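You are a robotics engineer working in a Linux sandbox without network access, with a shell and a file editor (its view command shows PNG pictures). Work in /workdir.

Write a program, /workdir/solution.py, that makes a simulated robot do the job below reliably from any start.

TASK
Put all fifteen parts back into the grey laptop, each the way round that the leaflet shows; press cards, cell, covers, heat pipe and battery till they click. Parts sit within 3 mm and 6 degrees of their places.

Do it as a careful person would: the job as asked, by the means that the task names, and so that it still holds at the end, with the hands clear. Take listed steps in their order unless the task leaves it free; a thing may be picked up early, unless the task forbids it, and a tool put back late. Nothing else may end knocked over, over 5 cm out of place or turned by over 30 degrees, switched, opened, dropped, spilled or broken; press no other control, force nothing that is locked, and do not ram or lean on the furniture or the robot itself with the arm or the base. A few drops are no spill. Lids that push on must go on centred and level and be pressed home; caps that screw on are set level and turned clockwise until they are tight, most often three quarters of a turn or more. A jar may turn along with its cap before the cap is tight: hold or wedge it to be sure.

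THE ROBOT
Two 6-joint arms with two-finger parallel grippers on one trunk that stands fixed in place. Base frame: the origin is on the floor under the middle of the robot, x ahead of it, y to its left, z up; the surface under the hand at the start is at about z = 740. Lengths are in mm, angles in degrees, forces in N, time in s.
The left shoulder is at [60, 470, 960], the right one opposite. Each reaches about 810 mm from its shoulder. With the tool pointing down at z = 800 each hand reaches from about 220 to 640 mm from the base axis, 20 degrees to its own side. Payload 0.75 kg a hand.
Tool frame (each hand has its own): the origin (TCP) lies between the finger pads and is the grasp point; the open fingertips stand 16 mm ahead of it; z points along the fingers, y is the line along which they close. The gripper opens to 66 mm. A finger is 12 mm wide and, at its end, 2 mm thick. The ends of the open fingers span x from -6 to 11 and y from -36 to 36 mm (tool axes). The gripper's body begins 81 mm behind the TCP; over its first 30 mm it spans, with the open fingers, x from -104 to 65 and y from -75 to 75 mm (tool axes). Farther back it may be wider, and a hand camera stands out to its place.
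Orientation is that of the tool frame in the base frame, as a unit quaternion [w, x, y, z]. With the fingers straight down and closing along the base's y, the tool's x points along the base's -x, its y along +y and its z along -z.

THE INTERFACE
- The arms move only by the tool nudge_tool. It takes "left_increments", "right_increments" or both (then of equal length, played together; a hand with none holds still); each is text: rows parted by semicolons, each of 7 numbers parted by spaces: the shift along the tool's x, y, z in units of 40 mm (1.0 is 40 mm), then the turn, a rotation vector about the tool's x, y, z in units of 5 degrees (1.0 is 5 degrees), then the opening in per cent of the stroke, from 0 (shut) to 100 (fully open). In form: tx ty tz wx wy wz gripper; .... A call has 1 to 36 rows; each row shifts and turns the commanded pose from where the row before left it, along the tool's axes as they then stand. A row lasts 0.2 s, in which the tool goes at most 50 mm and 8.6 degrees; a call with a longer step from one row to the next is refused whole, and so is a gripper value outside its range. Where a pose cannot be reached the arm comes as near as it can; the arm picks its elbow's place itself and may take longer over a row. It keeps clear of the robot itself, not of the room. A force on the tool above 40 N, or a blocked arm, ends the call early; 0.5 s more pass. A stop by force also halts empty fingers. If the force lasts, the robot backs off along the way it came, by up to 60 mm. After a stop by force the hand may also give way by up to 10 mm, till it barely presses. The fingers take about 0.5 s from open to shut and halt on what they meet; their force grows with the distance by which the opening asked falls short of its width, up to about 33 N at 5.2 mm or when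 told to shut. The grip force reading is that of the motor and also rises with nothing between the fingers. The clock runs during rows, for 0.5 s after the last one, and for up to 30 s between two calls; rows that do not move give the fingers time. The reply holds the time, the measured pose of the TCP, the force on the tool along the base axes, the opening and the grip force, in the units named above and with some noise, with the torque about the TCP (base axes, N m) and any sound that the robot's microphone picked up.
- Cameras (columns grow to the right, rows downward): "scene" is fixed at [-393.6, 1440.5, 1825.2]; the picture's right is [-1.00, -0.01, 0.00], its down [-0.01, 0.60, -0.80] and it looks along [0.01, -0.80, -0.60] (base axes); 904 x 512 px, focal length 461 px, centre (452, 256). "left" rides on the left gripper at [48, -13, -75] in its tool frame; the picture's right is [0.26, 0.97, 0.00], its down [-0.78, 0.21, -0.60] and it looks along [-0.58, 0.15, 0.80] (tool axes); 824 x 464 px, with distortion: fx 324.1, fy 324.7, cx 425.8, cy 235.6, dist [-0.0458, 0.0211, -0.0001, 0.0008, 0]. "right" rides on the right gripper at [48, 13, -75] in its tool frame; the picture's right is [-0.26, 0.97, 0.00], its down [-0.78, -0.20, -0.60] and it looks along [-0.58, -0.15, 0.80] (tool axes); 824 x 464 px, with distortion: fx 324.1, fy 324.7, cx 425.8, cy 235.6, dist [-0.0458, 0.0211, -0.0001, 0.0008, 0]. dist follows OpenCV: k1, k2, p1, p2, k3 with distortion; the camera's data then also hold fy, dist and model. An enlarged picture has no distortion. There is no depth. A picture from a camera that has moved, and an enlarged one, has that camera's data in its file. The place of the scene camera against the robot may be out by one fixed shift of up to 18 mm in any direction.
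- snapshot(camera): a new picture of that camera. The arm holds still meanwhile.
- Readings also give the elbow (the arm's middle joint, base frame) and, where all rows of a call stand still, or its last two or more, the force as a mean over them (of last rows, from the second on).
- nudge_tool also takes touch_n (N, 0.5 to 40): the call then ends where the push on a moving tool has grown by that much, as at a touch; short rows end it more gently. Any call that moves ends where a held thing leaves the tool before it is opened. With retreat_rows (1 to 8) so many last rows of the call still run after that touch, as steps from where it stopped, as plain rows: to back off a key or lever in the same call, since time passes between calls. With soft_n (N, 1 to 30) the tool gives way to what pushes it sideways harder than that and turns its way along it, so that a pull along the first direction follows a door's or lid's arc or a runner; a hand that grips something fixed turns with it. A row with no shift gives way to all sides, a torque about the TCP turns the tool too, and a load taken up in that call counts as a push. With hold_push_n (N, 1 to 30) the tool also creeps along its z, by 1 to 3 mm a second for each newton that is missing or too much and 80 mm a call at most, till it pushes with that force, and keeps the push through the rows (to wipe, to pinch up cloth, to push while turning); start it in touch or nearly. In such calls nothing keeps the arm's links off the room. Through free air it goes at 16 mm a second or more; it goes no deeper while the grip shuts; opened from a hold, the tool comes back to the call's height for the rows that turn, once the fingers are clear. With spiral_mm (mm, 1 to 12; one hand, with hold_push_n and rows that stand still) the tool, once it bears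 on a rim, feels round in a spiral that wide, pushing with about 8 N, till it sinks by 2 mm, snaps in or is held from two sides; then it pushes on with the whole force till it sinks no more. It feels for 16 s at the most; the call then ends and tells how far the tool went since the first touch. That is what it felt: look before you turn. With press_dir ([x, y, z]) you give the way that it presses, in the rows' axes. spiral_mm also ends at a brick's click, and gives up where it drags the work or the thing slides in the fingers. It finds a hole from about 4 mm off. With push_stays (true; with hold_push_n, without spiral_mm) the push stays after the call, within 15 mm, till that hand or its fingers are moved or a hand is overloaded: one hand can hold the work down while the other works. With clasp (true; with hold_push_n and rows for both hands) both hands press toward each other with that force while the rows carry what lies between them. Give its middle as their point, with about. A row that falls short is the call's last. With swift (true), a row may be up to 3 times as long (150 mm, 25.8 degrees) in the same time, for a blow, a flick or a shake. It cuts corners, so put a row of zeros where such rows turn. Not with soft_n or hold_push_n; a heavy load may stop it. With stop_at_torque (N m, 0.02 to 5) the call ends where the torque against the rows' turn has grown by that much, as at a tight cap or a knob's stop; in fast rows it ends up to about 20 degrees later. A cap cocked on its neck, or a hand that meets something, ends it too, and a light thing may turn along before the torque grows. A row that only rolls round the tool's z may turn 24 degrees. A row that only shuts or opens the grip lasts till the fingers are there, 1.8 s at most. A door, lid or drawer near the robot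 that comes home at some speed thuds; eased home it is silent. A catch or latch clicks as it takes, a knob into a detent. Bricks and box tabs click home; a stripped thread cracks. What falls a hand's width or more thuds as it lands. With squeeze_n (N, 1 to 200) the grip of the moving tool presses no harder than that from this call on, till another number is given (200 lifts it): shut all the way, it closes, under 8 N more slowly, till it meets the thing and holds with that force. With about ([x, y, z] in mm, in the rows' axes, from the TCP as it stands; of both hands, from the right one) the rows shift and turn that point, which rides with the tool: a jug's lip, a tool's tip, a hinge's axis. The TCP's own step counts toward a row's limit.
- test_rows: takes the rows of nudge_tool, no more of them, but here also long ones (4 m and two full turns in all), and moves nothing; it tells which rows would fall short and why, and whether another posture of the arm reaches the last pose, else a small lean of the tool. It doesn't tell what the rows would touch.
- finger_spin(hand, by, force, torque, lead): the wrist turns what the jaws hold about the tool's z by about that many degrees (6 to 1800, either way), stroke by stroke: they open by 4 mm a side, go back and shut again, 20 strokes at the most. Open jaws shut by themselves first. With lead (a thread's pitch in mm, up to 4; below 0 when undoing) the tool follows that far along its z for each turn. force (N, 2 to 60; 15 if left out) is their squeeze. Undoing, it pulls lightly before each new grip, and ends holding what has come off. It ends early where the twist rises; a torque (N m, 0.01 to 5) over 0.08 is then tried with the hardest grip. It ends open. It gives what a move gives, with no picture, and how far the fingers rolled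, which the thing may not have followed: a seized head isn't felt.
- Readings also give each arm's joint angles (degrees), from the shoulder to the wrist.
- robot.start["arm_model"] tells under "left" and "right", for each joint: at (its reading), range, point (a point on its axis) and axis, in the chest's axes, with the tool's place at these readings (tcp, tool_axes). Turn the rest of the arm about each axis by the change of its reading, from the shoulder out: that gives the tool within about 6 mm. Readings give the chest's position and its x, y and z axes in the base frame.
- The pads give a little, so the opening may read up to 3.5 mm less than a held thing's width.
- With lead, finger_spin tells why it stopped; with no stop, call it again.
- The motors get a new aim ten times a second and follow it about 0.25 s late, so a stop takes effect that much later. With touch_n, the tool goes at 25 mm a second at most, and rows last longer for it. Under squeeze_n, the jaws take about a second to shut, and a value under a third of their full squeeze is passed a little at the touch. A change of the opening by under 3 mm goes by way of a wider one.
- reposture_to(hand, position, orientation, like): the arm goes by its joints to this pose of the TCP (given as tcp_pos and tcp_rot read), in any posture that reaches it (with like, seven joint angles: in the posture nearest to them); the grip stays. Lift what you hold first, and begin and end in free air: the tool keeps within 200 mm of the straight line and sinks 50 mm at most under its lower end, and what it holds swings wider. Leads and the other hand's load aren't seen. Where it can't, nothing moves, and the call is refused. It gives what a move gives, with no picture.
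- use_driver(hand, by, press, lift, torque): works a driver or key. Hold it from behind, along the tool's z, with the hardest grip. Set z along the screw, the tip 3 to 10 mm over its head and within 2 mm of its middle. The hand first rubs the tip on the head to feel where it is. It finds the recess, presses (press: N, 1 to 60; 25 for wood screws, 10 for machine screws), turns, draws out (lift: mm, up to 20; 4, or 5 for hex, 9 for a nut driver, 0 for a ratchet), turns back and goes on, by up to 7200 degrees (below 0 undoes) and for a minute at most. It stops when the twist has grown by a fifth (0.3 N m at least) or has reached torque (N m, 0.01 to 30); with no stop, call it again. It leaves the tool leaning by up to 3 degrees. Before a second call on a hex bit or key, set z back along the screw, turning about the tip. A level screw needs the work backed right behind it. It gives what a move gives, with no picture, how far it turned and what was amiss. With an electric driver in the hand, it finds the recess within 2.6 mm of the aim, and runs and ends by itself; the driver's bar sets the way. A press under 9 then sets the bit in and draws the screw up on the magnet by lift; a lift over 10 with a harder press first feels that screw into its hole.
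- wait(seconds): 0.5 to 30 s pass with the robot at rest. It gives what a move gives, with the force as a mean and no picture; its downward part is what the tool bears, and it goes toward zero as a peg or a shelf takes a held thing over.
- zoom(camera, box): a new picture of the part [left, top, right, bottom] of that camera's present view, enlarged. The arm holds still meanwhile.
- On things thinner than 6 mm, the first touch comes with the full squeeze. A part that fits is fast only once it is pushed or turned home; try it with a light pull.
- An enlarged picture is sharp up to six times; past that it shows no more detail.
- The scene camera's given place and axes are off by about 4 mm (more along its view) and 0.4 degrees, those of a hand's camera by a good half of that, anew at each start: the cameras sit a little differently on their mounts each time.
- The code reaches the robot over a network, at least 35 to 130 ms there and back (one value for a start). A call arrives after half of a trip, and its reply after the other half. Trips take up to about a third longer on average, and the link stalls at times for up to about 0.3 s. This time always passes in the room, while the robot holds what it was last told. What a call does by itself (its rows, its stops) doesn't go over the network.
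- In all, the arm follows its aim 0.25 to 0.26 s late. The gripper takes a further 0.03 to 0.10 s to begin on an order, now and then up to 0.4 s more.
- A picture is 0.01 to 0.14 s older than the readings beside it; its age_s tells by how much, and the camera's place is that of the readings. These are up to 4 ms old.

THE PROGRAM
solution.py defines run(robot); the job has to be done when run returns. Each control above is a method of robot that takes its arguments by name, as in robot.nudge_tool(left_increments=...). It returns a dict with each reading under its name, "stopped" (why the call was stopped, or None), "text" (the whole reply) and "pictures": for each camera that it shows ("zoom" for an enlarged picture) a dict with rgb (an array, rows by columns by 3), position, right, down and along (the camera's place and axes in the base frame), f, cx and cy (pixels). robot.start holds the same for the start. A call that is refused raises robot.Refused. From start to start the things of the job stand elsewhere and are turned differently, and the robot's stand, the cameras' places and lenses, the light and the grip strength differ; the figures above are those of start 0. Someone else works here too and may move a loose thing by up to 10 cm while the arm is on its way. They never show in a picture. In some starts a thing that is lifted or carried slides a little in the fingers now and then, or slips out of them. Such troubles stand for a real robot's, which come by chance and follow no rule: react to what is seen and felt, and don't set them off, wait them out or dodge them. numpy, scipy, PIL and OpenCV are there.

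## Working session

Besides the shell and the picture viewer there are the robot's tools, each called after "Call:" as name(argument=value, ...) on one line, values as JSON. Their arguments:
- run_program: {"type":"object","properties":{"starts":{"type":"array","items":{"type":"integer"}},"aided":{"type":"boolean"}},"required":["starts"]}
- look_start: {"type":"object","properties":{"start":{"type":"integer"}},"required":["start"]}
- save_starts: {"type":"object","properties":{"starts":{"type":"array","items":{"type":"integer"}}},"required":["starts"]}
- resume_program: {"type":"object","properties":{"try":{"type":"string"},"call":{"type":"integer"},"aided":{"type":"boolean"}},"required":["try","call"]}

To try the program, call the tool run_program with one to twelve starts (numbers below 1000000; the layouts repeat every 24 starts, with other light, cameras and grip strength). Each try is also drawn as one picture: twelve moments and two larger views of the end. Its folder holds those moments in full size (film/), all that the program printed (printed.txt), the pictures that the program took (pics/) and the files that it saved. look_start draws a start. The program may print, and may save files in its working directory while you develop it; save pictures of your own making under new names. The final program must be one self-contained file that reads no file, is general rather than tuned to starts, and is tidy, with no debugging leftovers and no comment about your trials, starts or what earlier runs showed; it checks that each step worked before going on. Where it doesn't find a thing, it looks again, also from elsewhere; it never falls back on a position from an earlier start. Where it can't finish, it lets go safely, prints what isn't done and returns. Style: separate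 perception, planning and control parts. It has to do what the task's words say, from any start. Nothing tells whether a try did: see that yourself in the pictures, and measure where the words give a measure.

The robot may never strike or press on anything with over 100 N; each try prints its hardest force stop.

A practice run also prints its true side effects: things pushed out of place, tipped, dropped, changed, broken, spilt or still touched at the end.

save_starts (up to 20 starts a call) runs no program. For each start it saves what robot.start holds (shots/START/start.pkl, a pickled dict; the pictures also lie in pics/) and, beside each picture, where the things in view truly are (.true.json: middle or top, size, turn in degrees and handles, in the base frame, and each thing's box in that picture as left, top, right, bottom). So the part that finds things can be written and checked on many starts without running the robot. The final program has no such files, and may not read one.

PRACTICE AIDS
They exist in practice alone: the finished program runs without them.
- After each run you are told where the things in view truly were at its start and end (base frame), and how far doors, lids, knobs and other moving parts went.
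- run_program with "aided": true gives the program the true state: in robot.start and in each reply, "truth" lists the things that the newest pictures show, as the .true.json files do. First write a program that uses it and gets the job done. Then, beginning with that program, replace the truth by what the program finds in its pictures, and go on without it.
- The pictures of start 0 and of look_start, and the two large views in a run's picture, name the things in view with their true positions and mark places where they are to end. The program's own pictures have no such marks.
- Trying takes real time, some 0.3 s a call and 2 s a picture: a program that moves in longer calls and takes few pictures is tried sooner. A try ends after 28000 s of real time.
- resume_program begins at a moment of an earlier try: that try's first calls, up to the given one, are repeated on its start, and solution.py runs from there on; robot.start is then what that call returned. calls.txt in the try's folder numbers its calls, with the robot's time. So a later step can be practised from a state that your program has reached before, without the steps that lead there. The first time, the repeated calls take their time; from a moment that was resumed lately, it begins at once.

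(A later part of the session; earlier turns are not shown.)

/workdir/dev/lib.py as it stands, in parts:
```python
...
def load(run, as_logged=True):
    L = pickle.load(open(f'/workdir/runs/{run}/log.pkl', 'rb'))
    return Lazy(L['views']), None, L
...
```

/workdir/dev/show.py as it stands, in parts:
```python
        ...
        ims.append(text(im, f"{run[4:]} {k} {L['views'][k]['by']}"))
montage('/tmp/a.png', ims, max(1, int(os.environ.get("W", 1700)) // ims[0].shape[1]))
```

View /workdir/runs/029_start128/film.png

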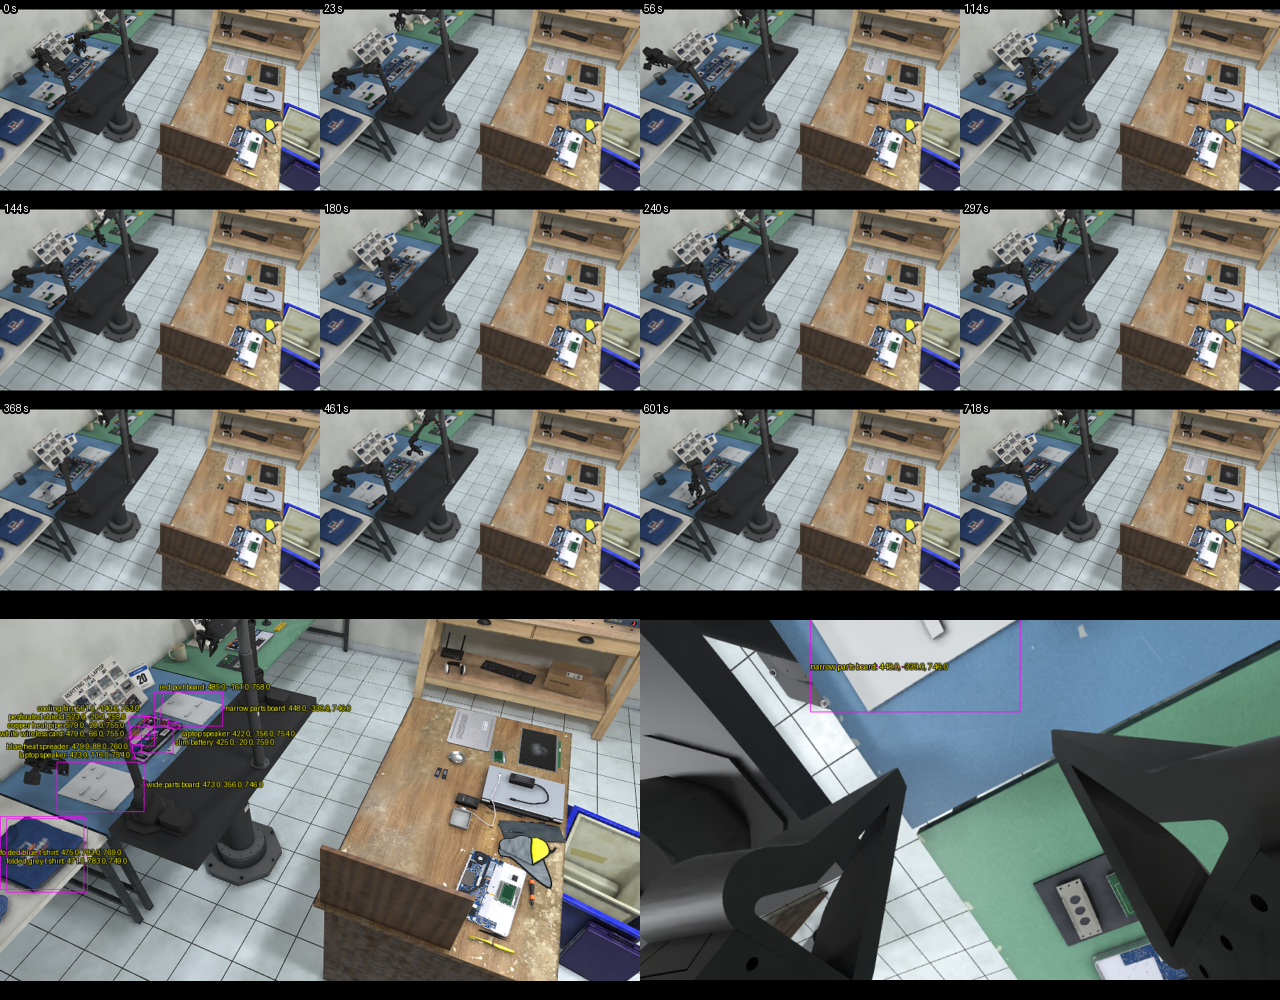

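```bash
cd /workdir && ls runs/029_start128/pics | tail -4; cat runs/029_start128/pics/$(ls runs/029_start128/pics | grep json | tail -1) | head -c 700; echo; cat dev/lib.py | head -40; sed -n 1,276p src/30_vision.py
```

```text
559_zoom.json
559_zoom.png
562_zoom.json
562_zoom.png
{"position": [442.6, -156.7, 959.9], "right": [0.9132, -0.3925, -0.1103], "down": [-0.3469, -0.8902, 0.2954], "along": [-0.2141, -0.2314, -0.949], "f": 551.5, "cx": 414.3, "cy": 410.6, "age_s": 0.041}
import glob, pickle, sys, json, time
import os
for _f in sorted(glob.glob(os.environ.get('SRC', '/workdir/src') + '/*.py')): exec(compile(open(_f).read(), _f, 'exec'))
np.set_printoptions(suppress=True, precision=2, linewidth=220)
exec(open('/workdir/dev/truth.py').read())
def save(f, im): cv2.imwrite(f, np.ascontiguousarray(np.clip(im, 0, 255).astype('u1')[..., ::-1]))
def _m(p, R): return pose(p, Rotation.from_matrix(np.array(R).T).as_matrix())
CAM = {'left': _m([47.6, -13, -75], [[0.257, 0.966, 0], [-0.775, 0.206, -0.598], [-0.578, 0.153, 0.802]]), 'right': _m([47.6, 12.6, -74.8], [[-0.257, 0.966, 0], [-0.775, -0.206, -0.598], [-0.578, -0.153, 0.802]])}
class FakeArm:
    def __init__(s, side, offsets=None, mount=None): s.side = side; s.offsets = np.zeros(6) if offsets is None else np.array(offsets); s.mount = CAM[side] if mount is None else mount
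def draw(view, items, scale=1, gain=1):
    "items: (prisms, pose[, covers])"
    im = cv2.resize(np.clip(view.image * gain, 0, 255).astype('u1'), None, fx=scale, fy=scale, interpolation=cv2.INTER_CUBIC)
    for it in items:
        e = expected_edges(view, *it)
        if len(e.points) == 0: continue
        off, found = measure_edges(view.image, e, 3.0); found = ((abs(off) < 1.7) * found).max(1) > 0.5
        for p, f in zip((e.pixels + 0.5) * scale - 0.5, found): cv2.circle(im, tuple((p * 16).astype(int)), 12, (0, 255, 0) if f else (255, 0, 255), -1, cv2.LINE_AA, 4)
    return im
def montage(f, ims, cols, scale=1):
    ims = [cv2.resize(np.clip(i, 0, 255).astype('u1'), None, fx=scale, fy=scale, interpolation=cv2.INTER_AREA) for i in ims]
    h = max(i.shape[0] for i in ims); w = max(i.shape[1] for i in ims)
    M = np.zeros(((len(ims) + cols - 1) // cols * h, cols * w, 3), np.uint8)
    for k, im in enumerate(ims): M[k // cols * h:k // cols * h + im.shape[0], k % cols * w:k % cols * w + im.shape[1]] = im
    save(f, M)
def text(im, s, y=16): cv2.putText(im, s, (3, y), 0, 0.55, (255, 255, 0), 2); return im
def make_view(l, k=0):
    a = FakeArm(l['side'], l['offsets'], l['mount']); a.given_mount = l['given']; K = l['lens']
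    v = View(dict(rgb=cv2.imdecode(l['jpg'], 1), f=K[0, 0], cx=K[0, 2] + .5, cy=K[1, 2] + .5), a, l['joints'], l['gap']); v.tag = l['tag']; v.t = l['t']; v.number = k
    return v
class Lazy:
    def __init__(s, logs): s.logs = logs
    def __len__(s): return len(s.logs)
    def __getitem__(s, k): return make_view(s.logs[k], k)
def load(run, as_logged=True):
    L = pickle.load(open(f'/workdir/runs/{run}/log.pkl', 'rb'))
    return Lazy(L['views']), None, L
def calib(views, arms):
    for a in arms.values(): calibrate_mount(a, [v for v in views if v.arm is a and v.tag in ('sweep', 'first', 'calib')])
    for v in views: v.locate()

# ---------------------------------------------------------------- perception: pictures and edges

FAINT = 7.0         # the step in brightness from which an edge counts
BLEACHED = 238.0    # the brightness from which a picture shows little more than white
# Where a fit starts from, as shares of its reach.
SCATTERED = np.vstack([np.zeros(6), 2 * qmc.Halton(6, seed=0).random(47) - 1]) * [1, 1, 0.5, 0.4, 0.4, 0.6]


def camera_pose(picture):
    axes = np.array([picture['right'], picture['down'], picture['along']]).T
    return pose(picture['position'], Rotation.from_matrix(axes).as_matrix())


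def lens_matrix(picture):
    f = picture['f']
    return np.array([[f, 0, picture['cx'] - 0.5], [0, picture.get('fy', f), picture['cy'] - 0.5], [0, 0, 1]])


def project(lens, camera_thing, points):
    rays = apply(camera_thing, points) @ lens.T
    return rays[..., :2] / np.maximum(rays[..., 2:], 2.0)


def sample(image, pixels, mode=cv2.INTER_LINEAR, beyond=0):
    return cv2.remap(image, np.ascontiguousarray(pixels, np.float32), None, mode, borderValue=beyond)


def paint(image, pixels, value):
    cv2.fillConvexPoly(image, cv2.convexHull((np.clip(pixels, -8000, 8000) * 16).astype(np.int32)), value, shift=4)


class View:
    """An undistorted picture from a hand's camera, with the state of the arm that took it."""

    def __init__(self, picture, arm, joints, gap):
        self.image, self.lens = np.asarray(picture['rgb'], np.float32), lens_matrix(picture)
        self.arm, self.joints, self.gap = arm, joints, gap
        self.locate()

    def locate(self):
        """Work out the camera's pose and what the fingers hide from the arm's present calibration."""
        self.tool = forward(self.arm.side, self.joints + self.arm.offsets)
        self.camera = self.tool @ self.arm.mount
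        hidden = np.zeros(self.image.shape[:2], np.uint8)
        for piece in finger_pieces(self.gap):
            paint(hidden, project(self.lens, inv(self.arm.mount), piece), 1)
        self.hidden = cv2.dilate(hidden, np.ones((7, 7)))

    def pixels(self, world_thing, points):
        return project(self.lens, inv(self.camera) @ world_thing, points)

    def labels(self, prisms, world_thing, covers=()):
        """Per pixel, the number of the prism seen there: -1 for none, -2 where something is in the way."""
        labels = np.full(self.hidden.shape, -1, np.int16)
        for k in np.argsort([prism.high for prism in prisms], kind='stable'):
            paint(labels, self.pixels(world_thing, prisms[k].corners()), int(k))
        for model, world_cover in covers:
            for prism in model.prisms:
                paint(labels, self.pixels(world_cover, prism.corners()), -2)
        labels[self.hidden > 0] = -2
        return labels


@dataclass
class Edges:
    """Points on the edges that a thing should show in a picture."""
    points: np.ndarray
    pixels: np.ndarray
    normals: np.ndarray
    contrasts: np.ndarray   # expected colour step from outside to inside; zero where it is unknown
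    insides: np.ndarray     # the colour that the picture shows inside
    lines: np.ndarray       # whether it is a thin line rather than a step
    lengths: np.ndarray


def expected_edges(view, prisms, world_thing, covers=()):
    labels = view.labels(prisms, world_thing, covers)
    eye = (inv(world_thing) @ view.camera)[:3, 3]
    spacing = 3 * abs(eye[2]) / view.lens[0, 0]
    colours = np.array([prism.colour for prism in prisms], float)
    rows = []
    for k, prism in enumerate(prisms):
        if prism.border is None:
            continue
        sides = np.roll(prism.outline, -1, 0) - prism.outline
        lengths = np.linalg.norm(sides, axis=1)
        counts = np.maximum(1, lengths // spacing).astype(int)
        side = np.repeat(np.arange(len(sides)), counts)
        share = (np.arange(len(side)) - (np.cumsum(counts) - counts)[side] + 0.5) / counts[side]
        start, along = prism.outline[side], sides[side] / lengths[side, None]
        flank = ((eye[:2] - start) * along[:, ::-1] * [1, -1]).sum(1) > 0
        height = np.where(flank & (colours[k].mean() < 135), prism.low, prism.high)
        rows.append(np.c_[start + share[:, None] * sides[side], height, along, np.zeros(len(side)),
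                          np.full(len(side), k), (lengths / counts)[side], flank & (height > prism.low + 0.5)])
    rows = np.vstack(rows)
    points, owner, rim = rows[:, :3], rows[:, 6].astype(int), rows[:, 8] > 0
    pixels = view.pixels(world_thing, points)
    along = view.pixels(world_thing, points + 0.1 * rows[:, 3:6]) - pixels
    normals = along[:, ::-1] * [-1, 1] / np.linalg.norm(along, axis=1, keepdims=True).clip(1e-9)
    across = pixels[:, None] + np.array([-1.5, 2, 5])[:, None] * normals[:, None]
    inner, outer, far = sample(labels, across, cv2.INTER_NEAREST, -2).T
    lines = np.array([prism.border == 'line' for prism in prisms])[owner]
    beside = np.where((rim & (outer == owner))[:, None], 0.6 * colours[owner], colours[outer.clip(0)])
    contrasts = np.where(lines[:, None], 100, np.where((outer >= 0)[:, None], colours[owner] - beside, 0))
    bleached = (sample(view.image, across[:, :2]).mean(2).min(1) > BLEACHED) & (np.abs(contrasts).max(1) < 60)
    distinct = (outer == -1) | ((np.abs(contrasts).max(1) > 12) & ~bleached)
    shown = (inner == owner) & (outer != -2) & (far != -2) & distinct
    for k in np.unique(owner[shown & (outer == -1)]):
        seen = view.image[::3, ::3][labels[::3, ::3] == k]
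        if len(seen) and likeness(seen := np.median(seen, axis=0), colours[k]) > 0.005:
            colours[k] = seen
    return Edges(*(values[shown] for values in (points, pixels, normals, contrasts, colours[owner], lines, rows[:, 7])))


def likeness(colours, others):
    """From 1 for equal colours down to 0; a change of hue counts for more than light and shade."""
    ratios = np.log((colours + 25) / (others + 25))
    shade = ratios.mean(-1, keepdims=True)
    return 1 / (1 + (shade[..., 0] / 0.5) ** 2 + ((ratios - shade) ** 2).sum(-1) / 0.14 ** 2) ** 2


def measure_edges(image, edges, reach):
    """The likeliest places of each edge within reach: how many pixels farther out, and how likely (0 to 1)."""
    steps = np.arange(-math.ceil(reach) - 3, math.ceil(reach) + 3.1, 0.5)
    line = edges.pixels[:, None] + steps[None, :, None] * edges.normals[:, None]
    aside = (edges.normals[:, ::-1] * [1, -1])[:, None]
    profile = sum(sample(image, line + s * aside) for s in (-1.5, -0.5, 0.5, 1.5)) / 4
    deep, inner, centre, outer, beyond = (profile[:, 5 + k:len(steps) - 5 + k] for k in (-5, -2, 0, 2, 5))
    slopes = np.where(edges.lines[:, None, None], centre - np.maximum(deep, beyond), inner - outer)
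    sizes = np.linalg.norm(edges.contrasts, axis=1, keepdims=True)
    strength = np.where(sizes > 0, np.einsum('nsc,nc->ns', slopes, edges.contrasts / sizes.clip(1e-6)),
                        np.linalg.norm(slopes, axis=2))
    before, middle, after = strength[:, :-2], strength[:, 1:-1], strength[:, 2:]
    peaks = (middle * ((middle >= before) & (middle > after))).clip(0)
    peaks *= np.where(sizes > 0, 1, likeness(deep[:, 1:-1], edges.insides[:, None]))
    row, best = np.arange(len(peaks))[:, None], np.argsort(-peaks)[:, :4]
    a, b, c, peaks = before[row, best], middle[row, best], after[row, best], peaks[row, best]
    offsets = steps[best + 6] + 0.25 * np.clip((a - c) / np.minimum(a - 2 * b + c, -1e-6), -1, 1)
    return offsets, np.clip(peaks / FAINT - 0.5, 0, 1) * np.sqrt(peaks / peaks[:, :1].clip(1e-6))


def align(image, lens, camera_thing, edges, reach, camera_guess, spread, starts=1):
    """The pose that best puts the edges on those in the image, held to the guess by its spread (mm, degrees).

    Also returns the share of the edges that the image bears out.
    """
    rays = apply(camera_thing, edges.points)
    slant = (edges.normals * (lens[:2, 2] - edges.pixels)).sum(1)
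    pull = np.c_[edges.normals * lens[0, 0], slant] / rays[:, 2:] @ camera_thing[:3, :3]
    slopes = np.c_[pull, np.radians(np.cross(edges.points, pull))]
    scale = lens[0, 0] / rays[:, 2]
    offsets, weights = measure_edges(image, edges, max(3.0, reach * np.median(scale)))
    back = inv(camera_thing) @ camera_guess
    home = np.r_[back[:3, 3], rotvec(back)]
    steps = SCATTERED[:starts] * np.minimum(2.5 * spread, 0.85 * reach / np.abs(slopes / scale[:, None]).max(0))
    for width in np.r_[np.geomspace(max(reach / 4, 0.4), 0.4, 5), 0.4]:
        tolerance = np.maximum(width * scale, 1.0)
        misses = offsets - (steps @ slopes.T)[..., None]
        shares = weights / (1 + np.square(np.square(misses / tolerance[:, None])))
        choice = shares.argmax(2)[..., None]
        share, target = (np.take_along_axis(values, choice, 2)[..., 0] for values in (shares, offsets[None]))
        weighted = slopes.T * (share * edges.lengths / 8 / (tolerance / 2.5) ** 2)[:, None]
        steps = np.linalg.solve(weighted @ slopes + np.diag(spread ** -2),
                                weighted @ target[..., None] + (home / spread ** 2)[:, None])[..., 0]
    supports = share @ edges.lengths / edges.lengths.sum()
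    best = np.argmax(supports - 0.004 * (((steps - home) / spread) ** 2).sum(1))
    return camera_thing @ shift(*steps[best, :3]) @ turn(*steps[best, 3:]), supports[best]


@dataclass
class Sighting:
    pose: np.ndarray
    support: float = 0.0    # the share of the expected edges that the picture shows
    length: float = 0.0     # the length of the expected edges


def fit(view, prisms, guess, spread, reach, covers=()):
    """Refine a thing's pose by its edges, which lie within reach (mm) of where the guess puts them."""
    camera_thing = camera_guess = inv(view.camera) @ guess
    for within, starts in ((reach, len(SCATTERED)), (max(reach / 2, 1.5), 12), (1.5, 1)):
        edges = expected_edges(view, prisms, view.camera @ camera_thing, covers)
        if len(edges.points) < 12:
            return Sighting(guess)
        camera_thing, support = align(view.image, view.lens, camera_thing, edges, within, camera_guess,
                                      np.array(spread, float), starts)
    return Sighting(view.camera @ camera_thing, support, edges.lengths.sum())


def colour_error(view, prisms, world_thing):
    """How far the colours seen on a thing are from its model's (0 is a match); only deep shade counts against it."""
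    labels = view.labels(prisms, world_thing)
    gains, squares, weights = np.geomspace(0.4, 1.6, 37), [], []
    for colour in {prism.colour for prism in prisms if np.ptp(prism.outline, axis=0).max() > 3}:
        seen = view.image[np.isin(labels, [k for k, prism in enumerate(prisms) if prism.colour == colour])]
        if len(seen) > 5:
            expected = np.minimum(np.outer(gains, np.add(colour, 25)), 250 + 25)
            squares.append((np.log((np.median(seen, axis=0) + 25) / expected) ** 2).mean(1))
            weights.append(len(seen) ** 0.5)
    if not weights:
        return 1.0
    return float(np.min(np.average(squares, axis=0, weights=weights) ** 0.5 + 0.2 * np.log(0.7 / gains).clip(0)))


def markings(view, face, world_thing):
    """How strongly print, holes and chips stand out in the middle of a prism's top; nan if it is hardly in view."""
    corner, cell, patch = face.outline.min(0), 0.4, np.ones((7, 7))
    xs, ys = (np.arange(low, high, cell) for low, high in zip(corner, face.outline.max(0)))
    pixels = view.pixels(world_thing, np.dstack([*np.meshgrid(xs, ys), np.full((len(ys), len(xs)), face.high)]))
    shades = cv2.GaussianBlur(np.log(sample(view.image, pixels).mean(2) + 25), (0, 0), 0.8)
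    marks = np.maximum(cv2.morphologyEx(shades, cv2.MORPH_BLACKHAT, patch),
                       cv2.morphologyEx(shades, cv2.MORPH_GRADIENT, patch) / 5)
    middle = np.zeros(shades.shape, np.uint8)
    paint(middle, (0.7 * face.outline - corner) / cell, 1)
    middle &= cv2.erode(sample(1 - view.hidden, pixels, cv2.INTER_NEAREST), np.ones((9, 9)))
    return np.percentile(marks[middle > 0], 97) if middle.sum() > 300 else math.nan


# ---------------------------------------------------------------- perception: search

def edge_directions(image, blur, floor):
    """Per pixel, the edge's direction at twice its angle, as a complex number no longer than 1."""
    logs = np.log(image + 25)
    slopes = cv2.Sobel(logs, cv2.CV_32F, 1, 0, scale=1 / 8) + 1j * cv2.Sobel(logs, cv2.CV_32F, 0, 1, scale=1 / 8)
    doubled = (slopes ** 2).sum(2)
    sums = cv2.GaussianBlur(np.dstack([doubled.real, doubled.imag, (np.abs(slopes) ** 2).sum(2)]), (0, 0), blur)
    return (sums[..., 0] + 1j * sums[..., 1]) / (sums[..., 2] + floor ** 2)


@functools.cache
def outline_of(model):
    """Points on a model's edges as seen from above, with their doubled directions, both as complex numbers."""
    cell = max(0.4, model.radius / 150)
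    half = int(model.radius * 1.1 / cell) + 5
    image = np.full((2 * half + 1, 2 * half + 1, 3), 0 if model.prisms[0].colour[0] > 100 else 255, np.float32)
    for prism in sorted(model.prisms, key=lambda prism: prism.high):
        if np.ptp(prism.outline, axis=0).max() > 3:
            paint(image, prism.outline / cell + half, prism.colour)
    directions = edge_directions(image, 0.7, 0.03)
    rows, columns = np.nonzero(np.abs(directions) > 0.7)
    return ((columns - half) + 1j * (rows - half)) * cell, directions[rows, columns] / len(rows)


def candidates(view, model, plane, extent, swing, count):
    """Likely poses of a model that lies on a plane, within extent of its origin and swing of its turn."""
    cell = float(np.clip(max(model.radius / 30, max(extent) / 250), 0.9, 3.0))
    halves = [int((size + model.radius) / cell) + 3 for size in extent]
    fine = 2 if cell < 2 else 3
    xs, ys = [(np.arange(2 * half * fine) - (fine - 1) / 2) * cell / fine - half * cell for half in halves]
    top = max(prism.high for prism in model.prisms) - 1
    pixels = view.pixels(plane, np.dstack([*np.meshgrid(xs, ys), np.full((len(ys), len(xs)), top)]))
    shown = cv2.erode(sample(1 - view.hidden, pixels, cv2.INTER_NEAREST), np.ones((2 * fine + 1, 2 * fine + 1)))
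    field = (edge_directions(sample(view.image, pixels), 0.8 * fine, 0.035 / fine) * shown)[::fine, ::fine]
    shape = [scipy.fft.next_fast_len(n) for n in field.shape]
    spectrum = scipy.fft.fft2(field.astype(np.complex64), shape)
    points, directions = outline_of(model)
    step, margin = np.degrees(2.2 * cell / model.radius), int(model.radius / cell)
    swing = min(swing, model.period / 2)
    peaks = []
    for angle in np.linspace(-swing, swing, 1 + 2 * math.ceil(swing / step)):
        spin = np.exp(1j * np.radians(angle))
        template, turned = np.zeros(shape, np.complex64), points * spin / cell
        np.add.at(template, tuple(np.round([turned.imag, turned.real]).astype(int)), directions * spin ** 2)
        scores = scipy.fft.ifft2(spectrum * scipy.fft.fft2(template).conj()).real
        scores = scores[margin:field.shape[0] - margin, margin:field.shape[1] - margin]
        for _ in range(3):
            row, column = np.unravel_index(scores.argmax(), scores.shape)
            peaks.append((scores[row, column], xs[(column + margin) * fine], ys[(row + margin) * fine], angle))
            scores[max(row - 8, 0):row + 9, max(column - 8, 0):column + 9] = -1
    chosen = []
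    for score, x, y, angle in sorted(peaks, reverse=True):
        known = any(math.hypot(x - a, y - b) < 6 * cell and abs(wrap(angle - c, model.period or 1)) < 20
                    for a, b, c in chosen)
        if len(chosen) < count and score > 0.1 and not known:
            chosen.append((x, y, angle))
    return [plane @ shift(x, y) @ turn(z=angle) for x, y, angle in chosen]
```

```bash
cd /workdir && cat > dev/hidden.py <<'E'
"""usage: hidden.py RUN start:shieldX,shieldY ...  -> /tmp/a.png: top-down crops of the last picture that shows both memory modules"""
import sys, glob, json, cv2, numpy as np
run = sys.argv[1]; tiles = []
def ortho(f, cx, cy, hx, hy, z, s):
    c = json.load(open(f)); im = cv2.imread(f[:-4] + 'png')
    ys, xs = np.meshgrid(cy - np.arange(-hy, hy, 1 / s), cx - np.arange(-hx, hx, 1 / s))
    P = np.dstack([xs, ys, np.full(xs.shape, z)]) - c['position']
    d = np.maximum(P @ c['along'], 1); u = c['f'] * (P @ c['right']) / d + c['cx']; v = c['f'] * (P @ c['down']) / d + c['cy']
    return cv2.remap(im, u.astype('f4'), v.astype('f4'), cv2.INTER_LINEAR)
for a in sys.argv[2:]:
    s, xy = a.split(':'); x, y = map(float, xy.split(','))
    fs = sorted(glob.glob(f'/workdir/runs/{run}_start{s}/pics/*zoom.json'), key=lambda f: int(f.split('/')[-1].split('_')[0]))
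    best = None
    for f in fs[::-1]:
        o = ortho(f, x, y, 30, 90, 756, 0.5).astype(float)
        g = (o[..., 1] > 1.25 * o[..., 2] + 4) & (o[..., 1] > 1.1 * o[..., 0])
        if min(g[:, :45].mean(), g[:, 45:].mean()) > 0.12 and (o.sum(2) > 0).mean() > 0.97: best = f; break
    t = ortho(best, x, y, 42, 105, 756, 2) if best else np.zeros((168, 420, 3), 'u1')
    cv2.putText(t, f"{s} #{best.split('/')[-1].split('_')[0] if best else '-'}/{fs[-1].split('/')[-1].split('_')[0]}", (3, 15), 0, 0.5, (0, 255, 255), 2); tiles.append(t)
while len(tiles) % 3: tiles.append(0 * tiles[0])
cv2.imwrite('/tmp/a.png', np.vstack([np.hstack(tiles[k:k + 3]) for k in range(0, len(tiles), 3)]))
E
python dev/hidden.py 029 117:522,81 119:552,53 120:473,30 121:524,-20 122:549,-65 123:523,-20 124:601,52 125:548,-45 126:473,79 127:473,130 128:523,-20 129:523,-20
python - <<'E'
import glob, json, cv2, numpy as np
fs = sorted(glob.glob('/workdir/runs/029_start128/pics/*zoom.png'), key=lambda f: int(f.split('/')[-1].split('_')[0]))
ims=[cv2.resize(cv2.imread(f),(420,236)) for f in fs[-12:]]
cv2.imwrite('/tmp/b.png', np.vstack([np.hstack(ims[k:k+3]) for k in range(0,12,3)]))
E
```

```text
(no output)
```

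View /tmp/a.png

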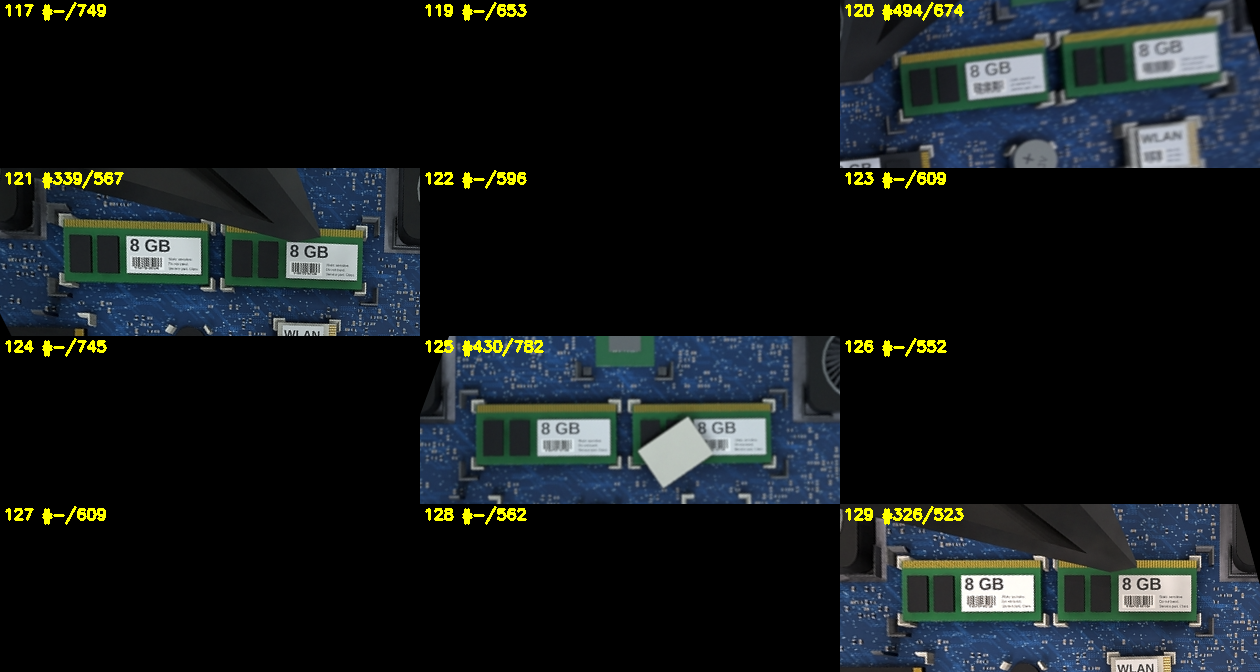

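View /tmp/b.png

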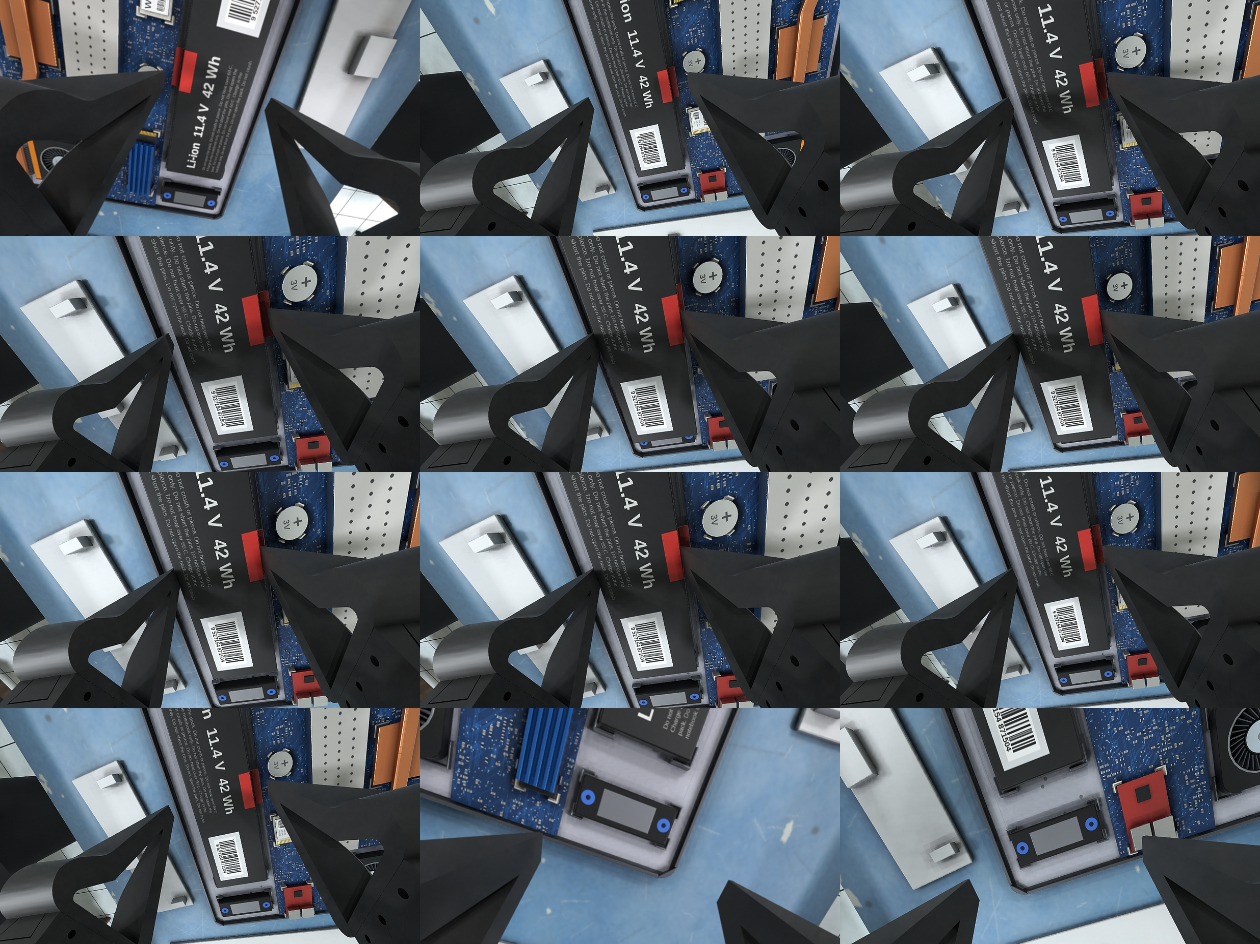

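```bash
cd /workdir && python - <<'E'
s=open('dev/hidden.py').read()
s=s.replace("    best = None\n","    scored = []\n").replace("""        if min(g[:, :45].mean(), g[:, 45:].mean()) > 0.12 and (o.sum(2) > 0).mean() > 0.97: best = f; break
""","""        scored.append((min(g[:, :45].mean(), g[:, 45:].mean()), f))
    scored = scored[:int(len(scored) * 0.6)]; top = max(v for v, _ in scored); best = next(f for v, f in scored if v > 0.75 * top)
""")
open('dev/hidden.py','w').write(s)
E
python dev/hidden.py 029 117:522,81 119:552,53 120:473,30 121:524,-20 122:549,-65 123:523,-20 124:601,52 125:548,-45 126:473,79 127:473,130 128:523,-20 129:523,-20
```

```text
(no output)
```

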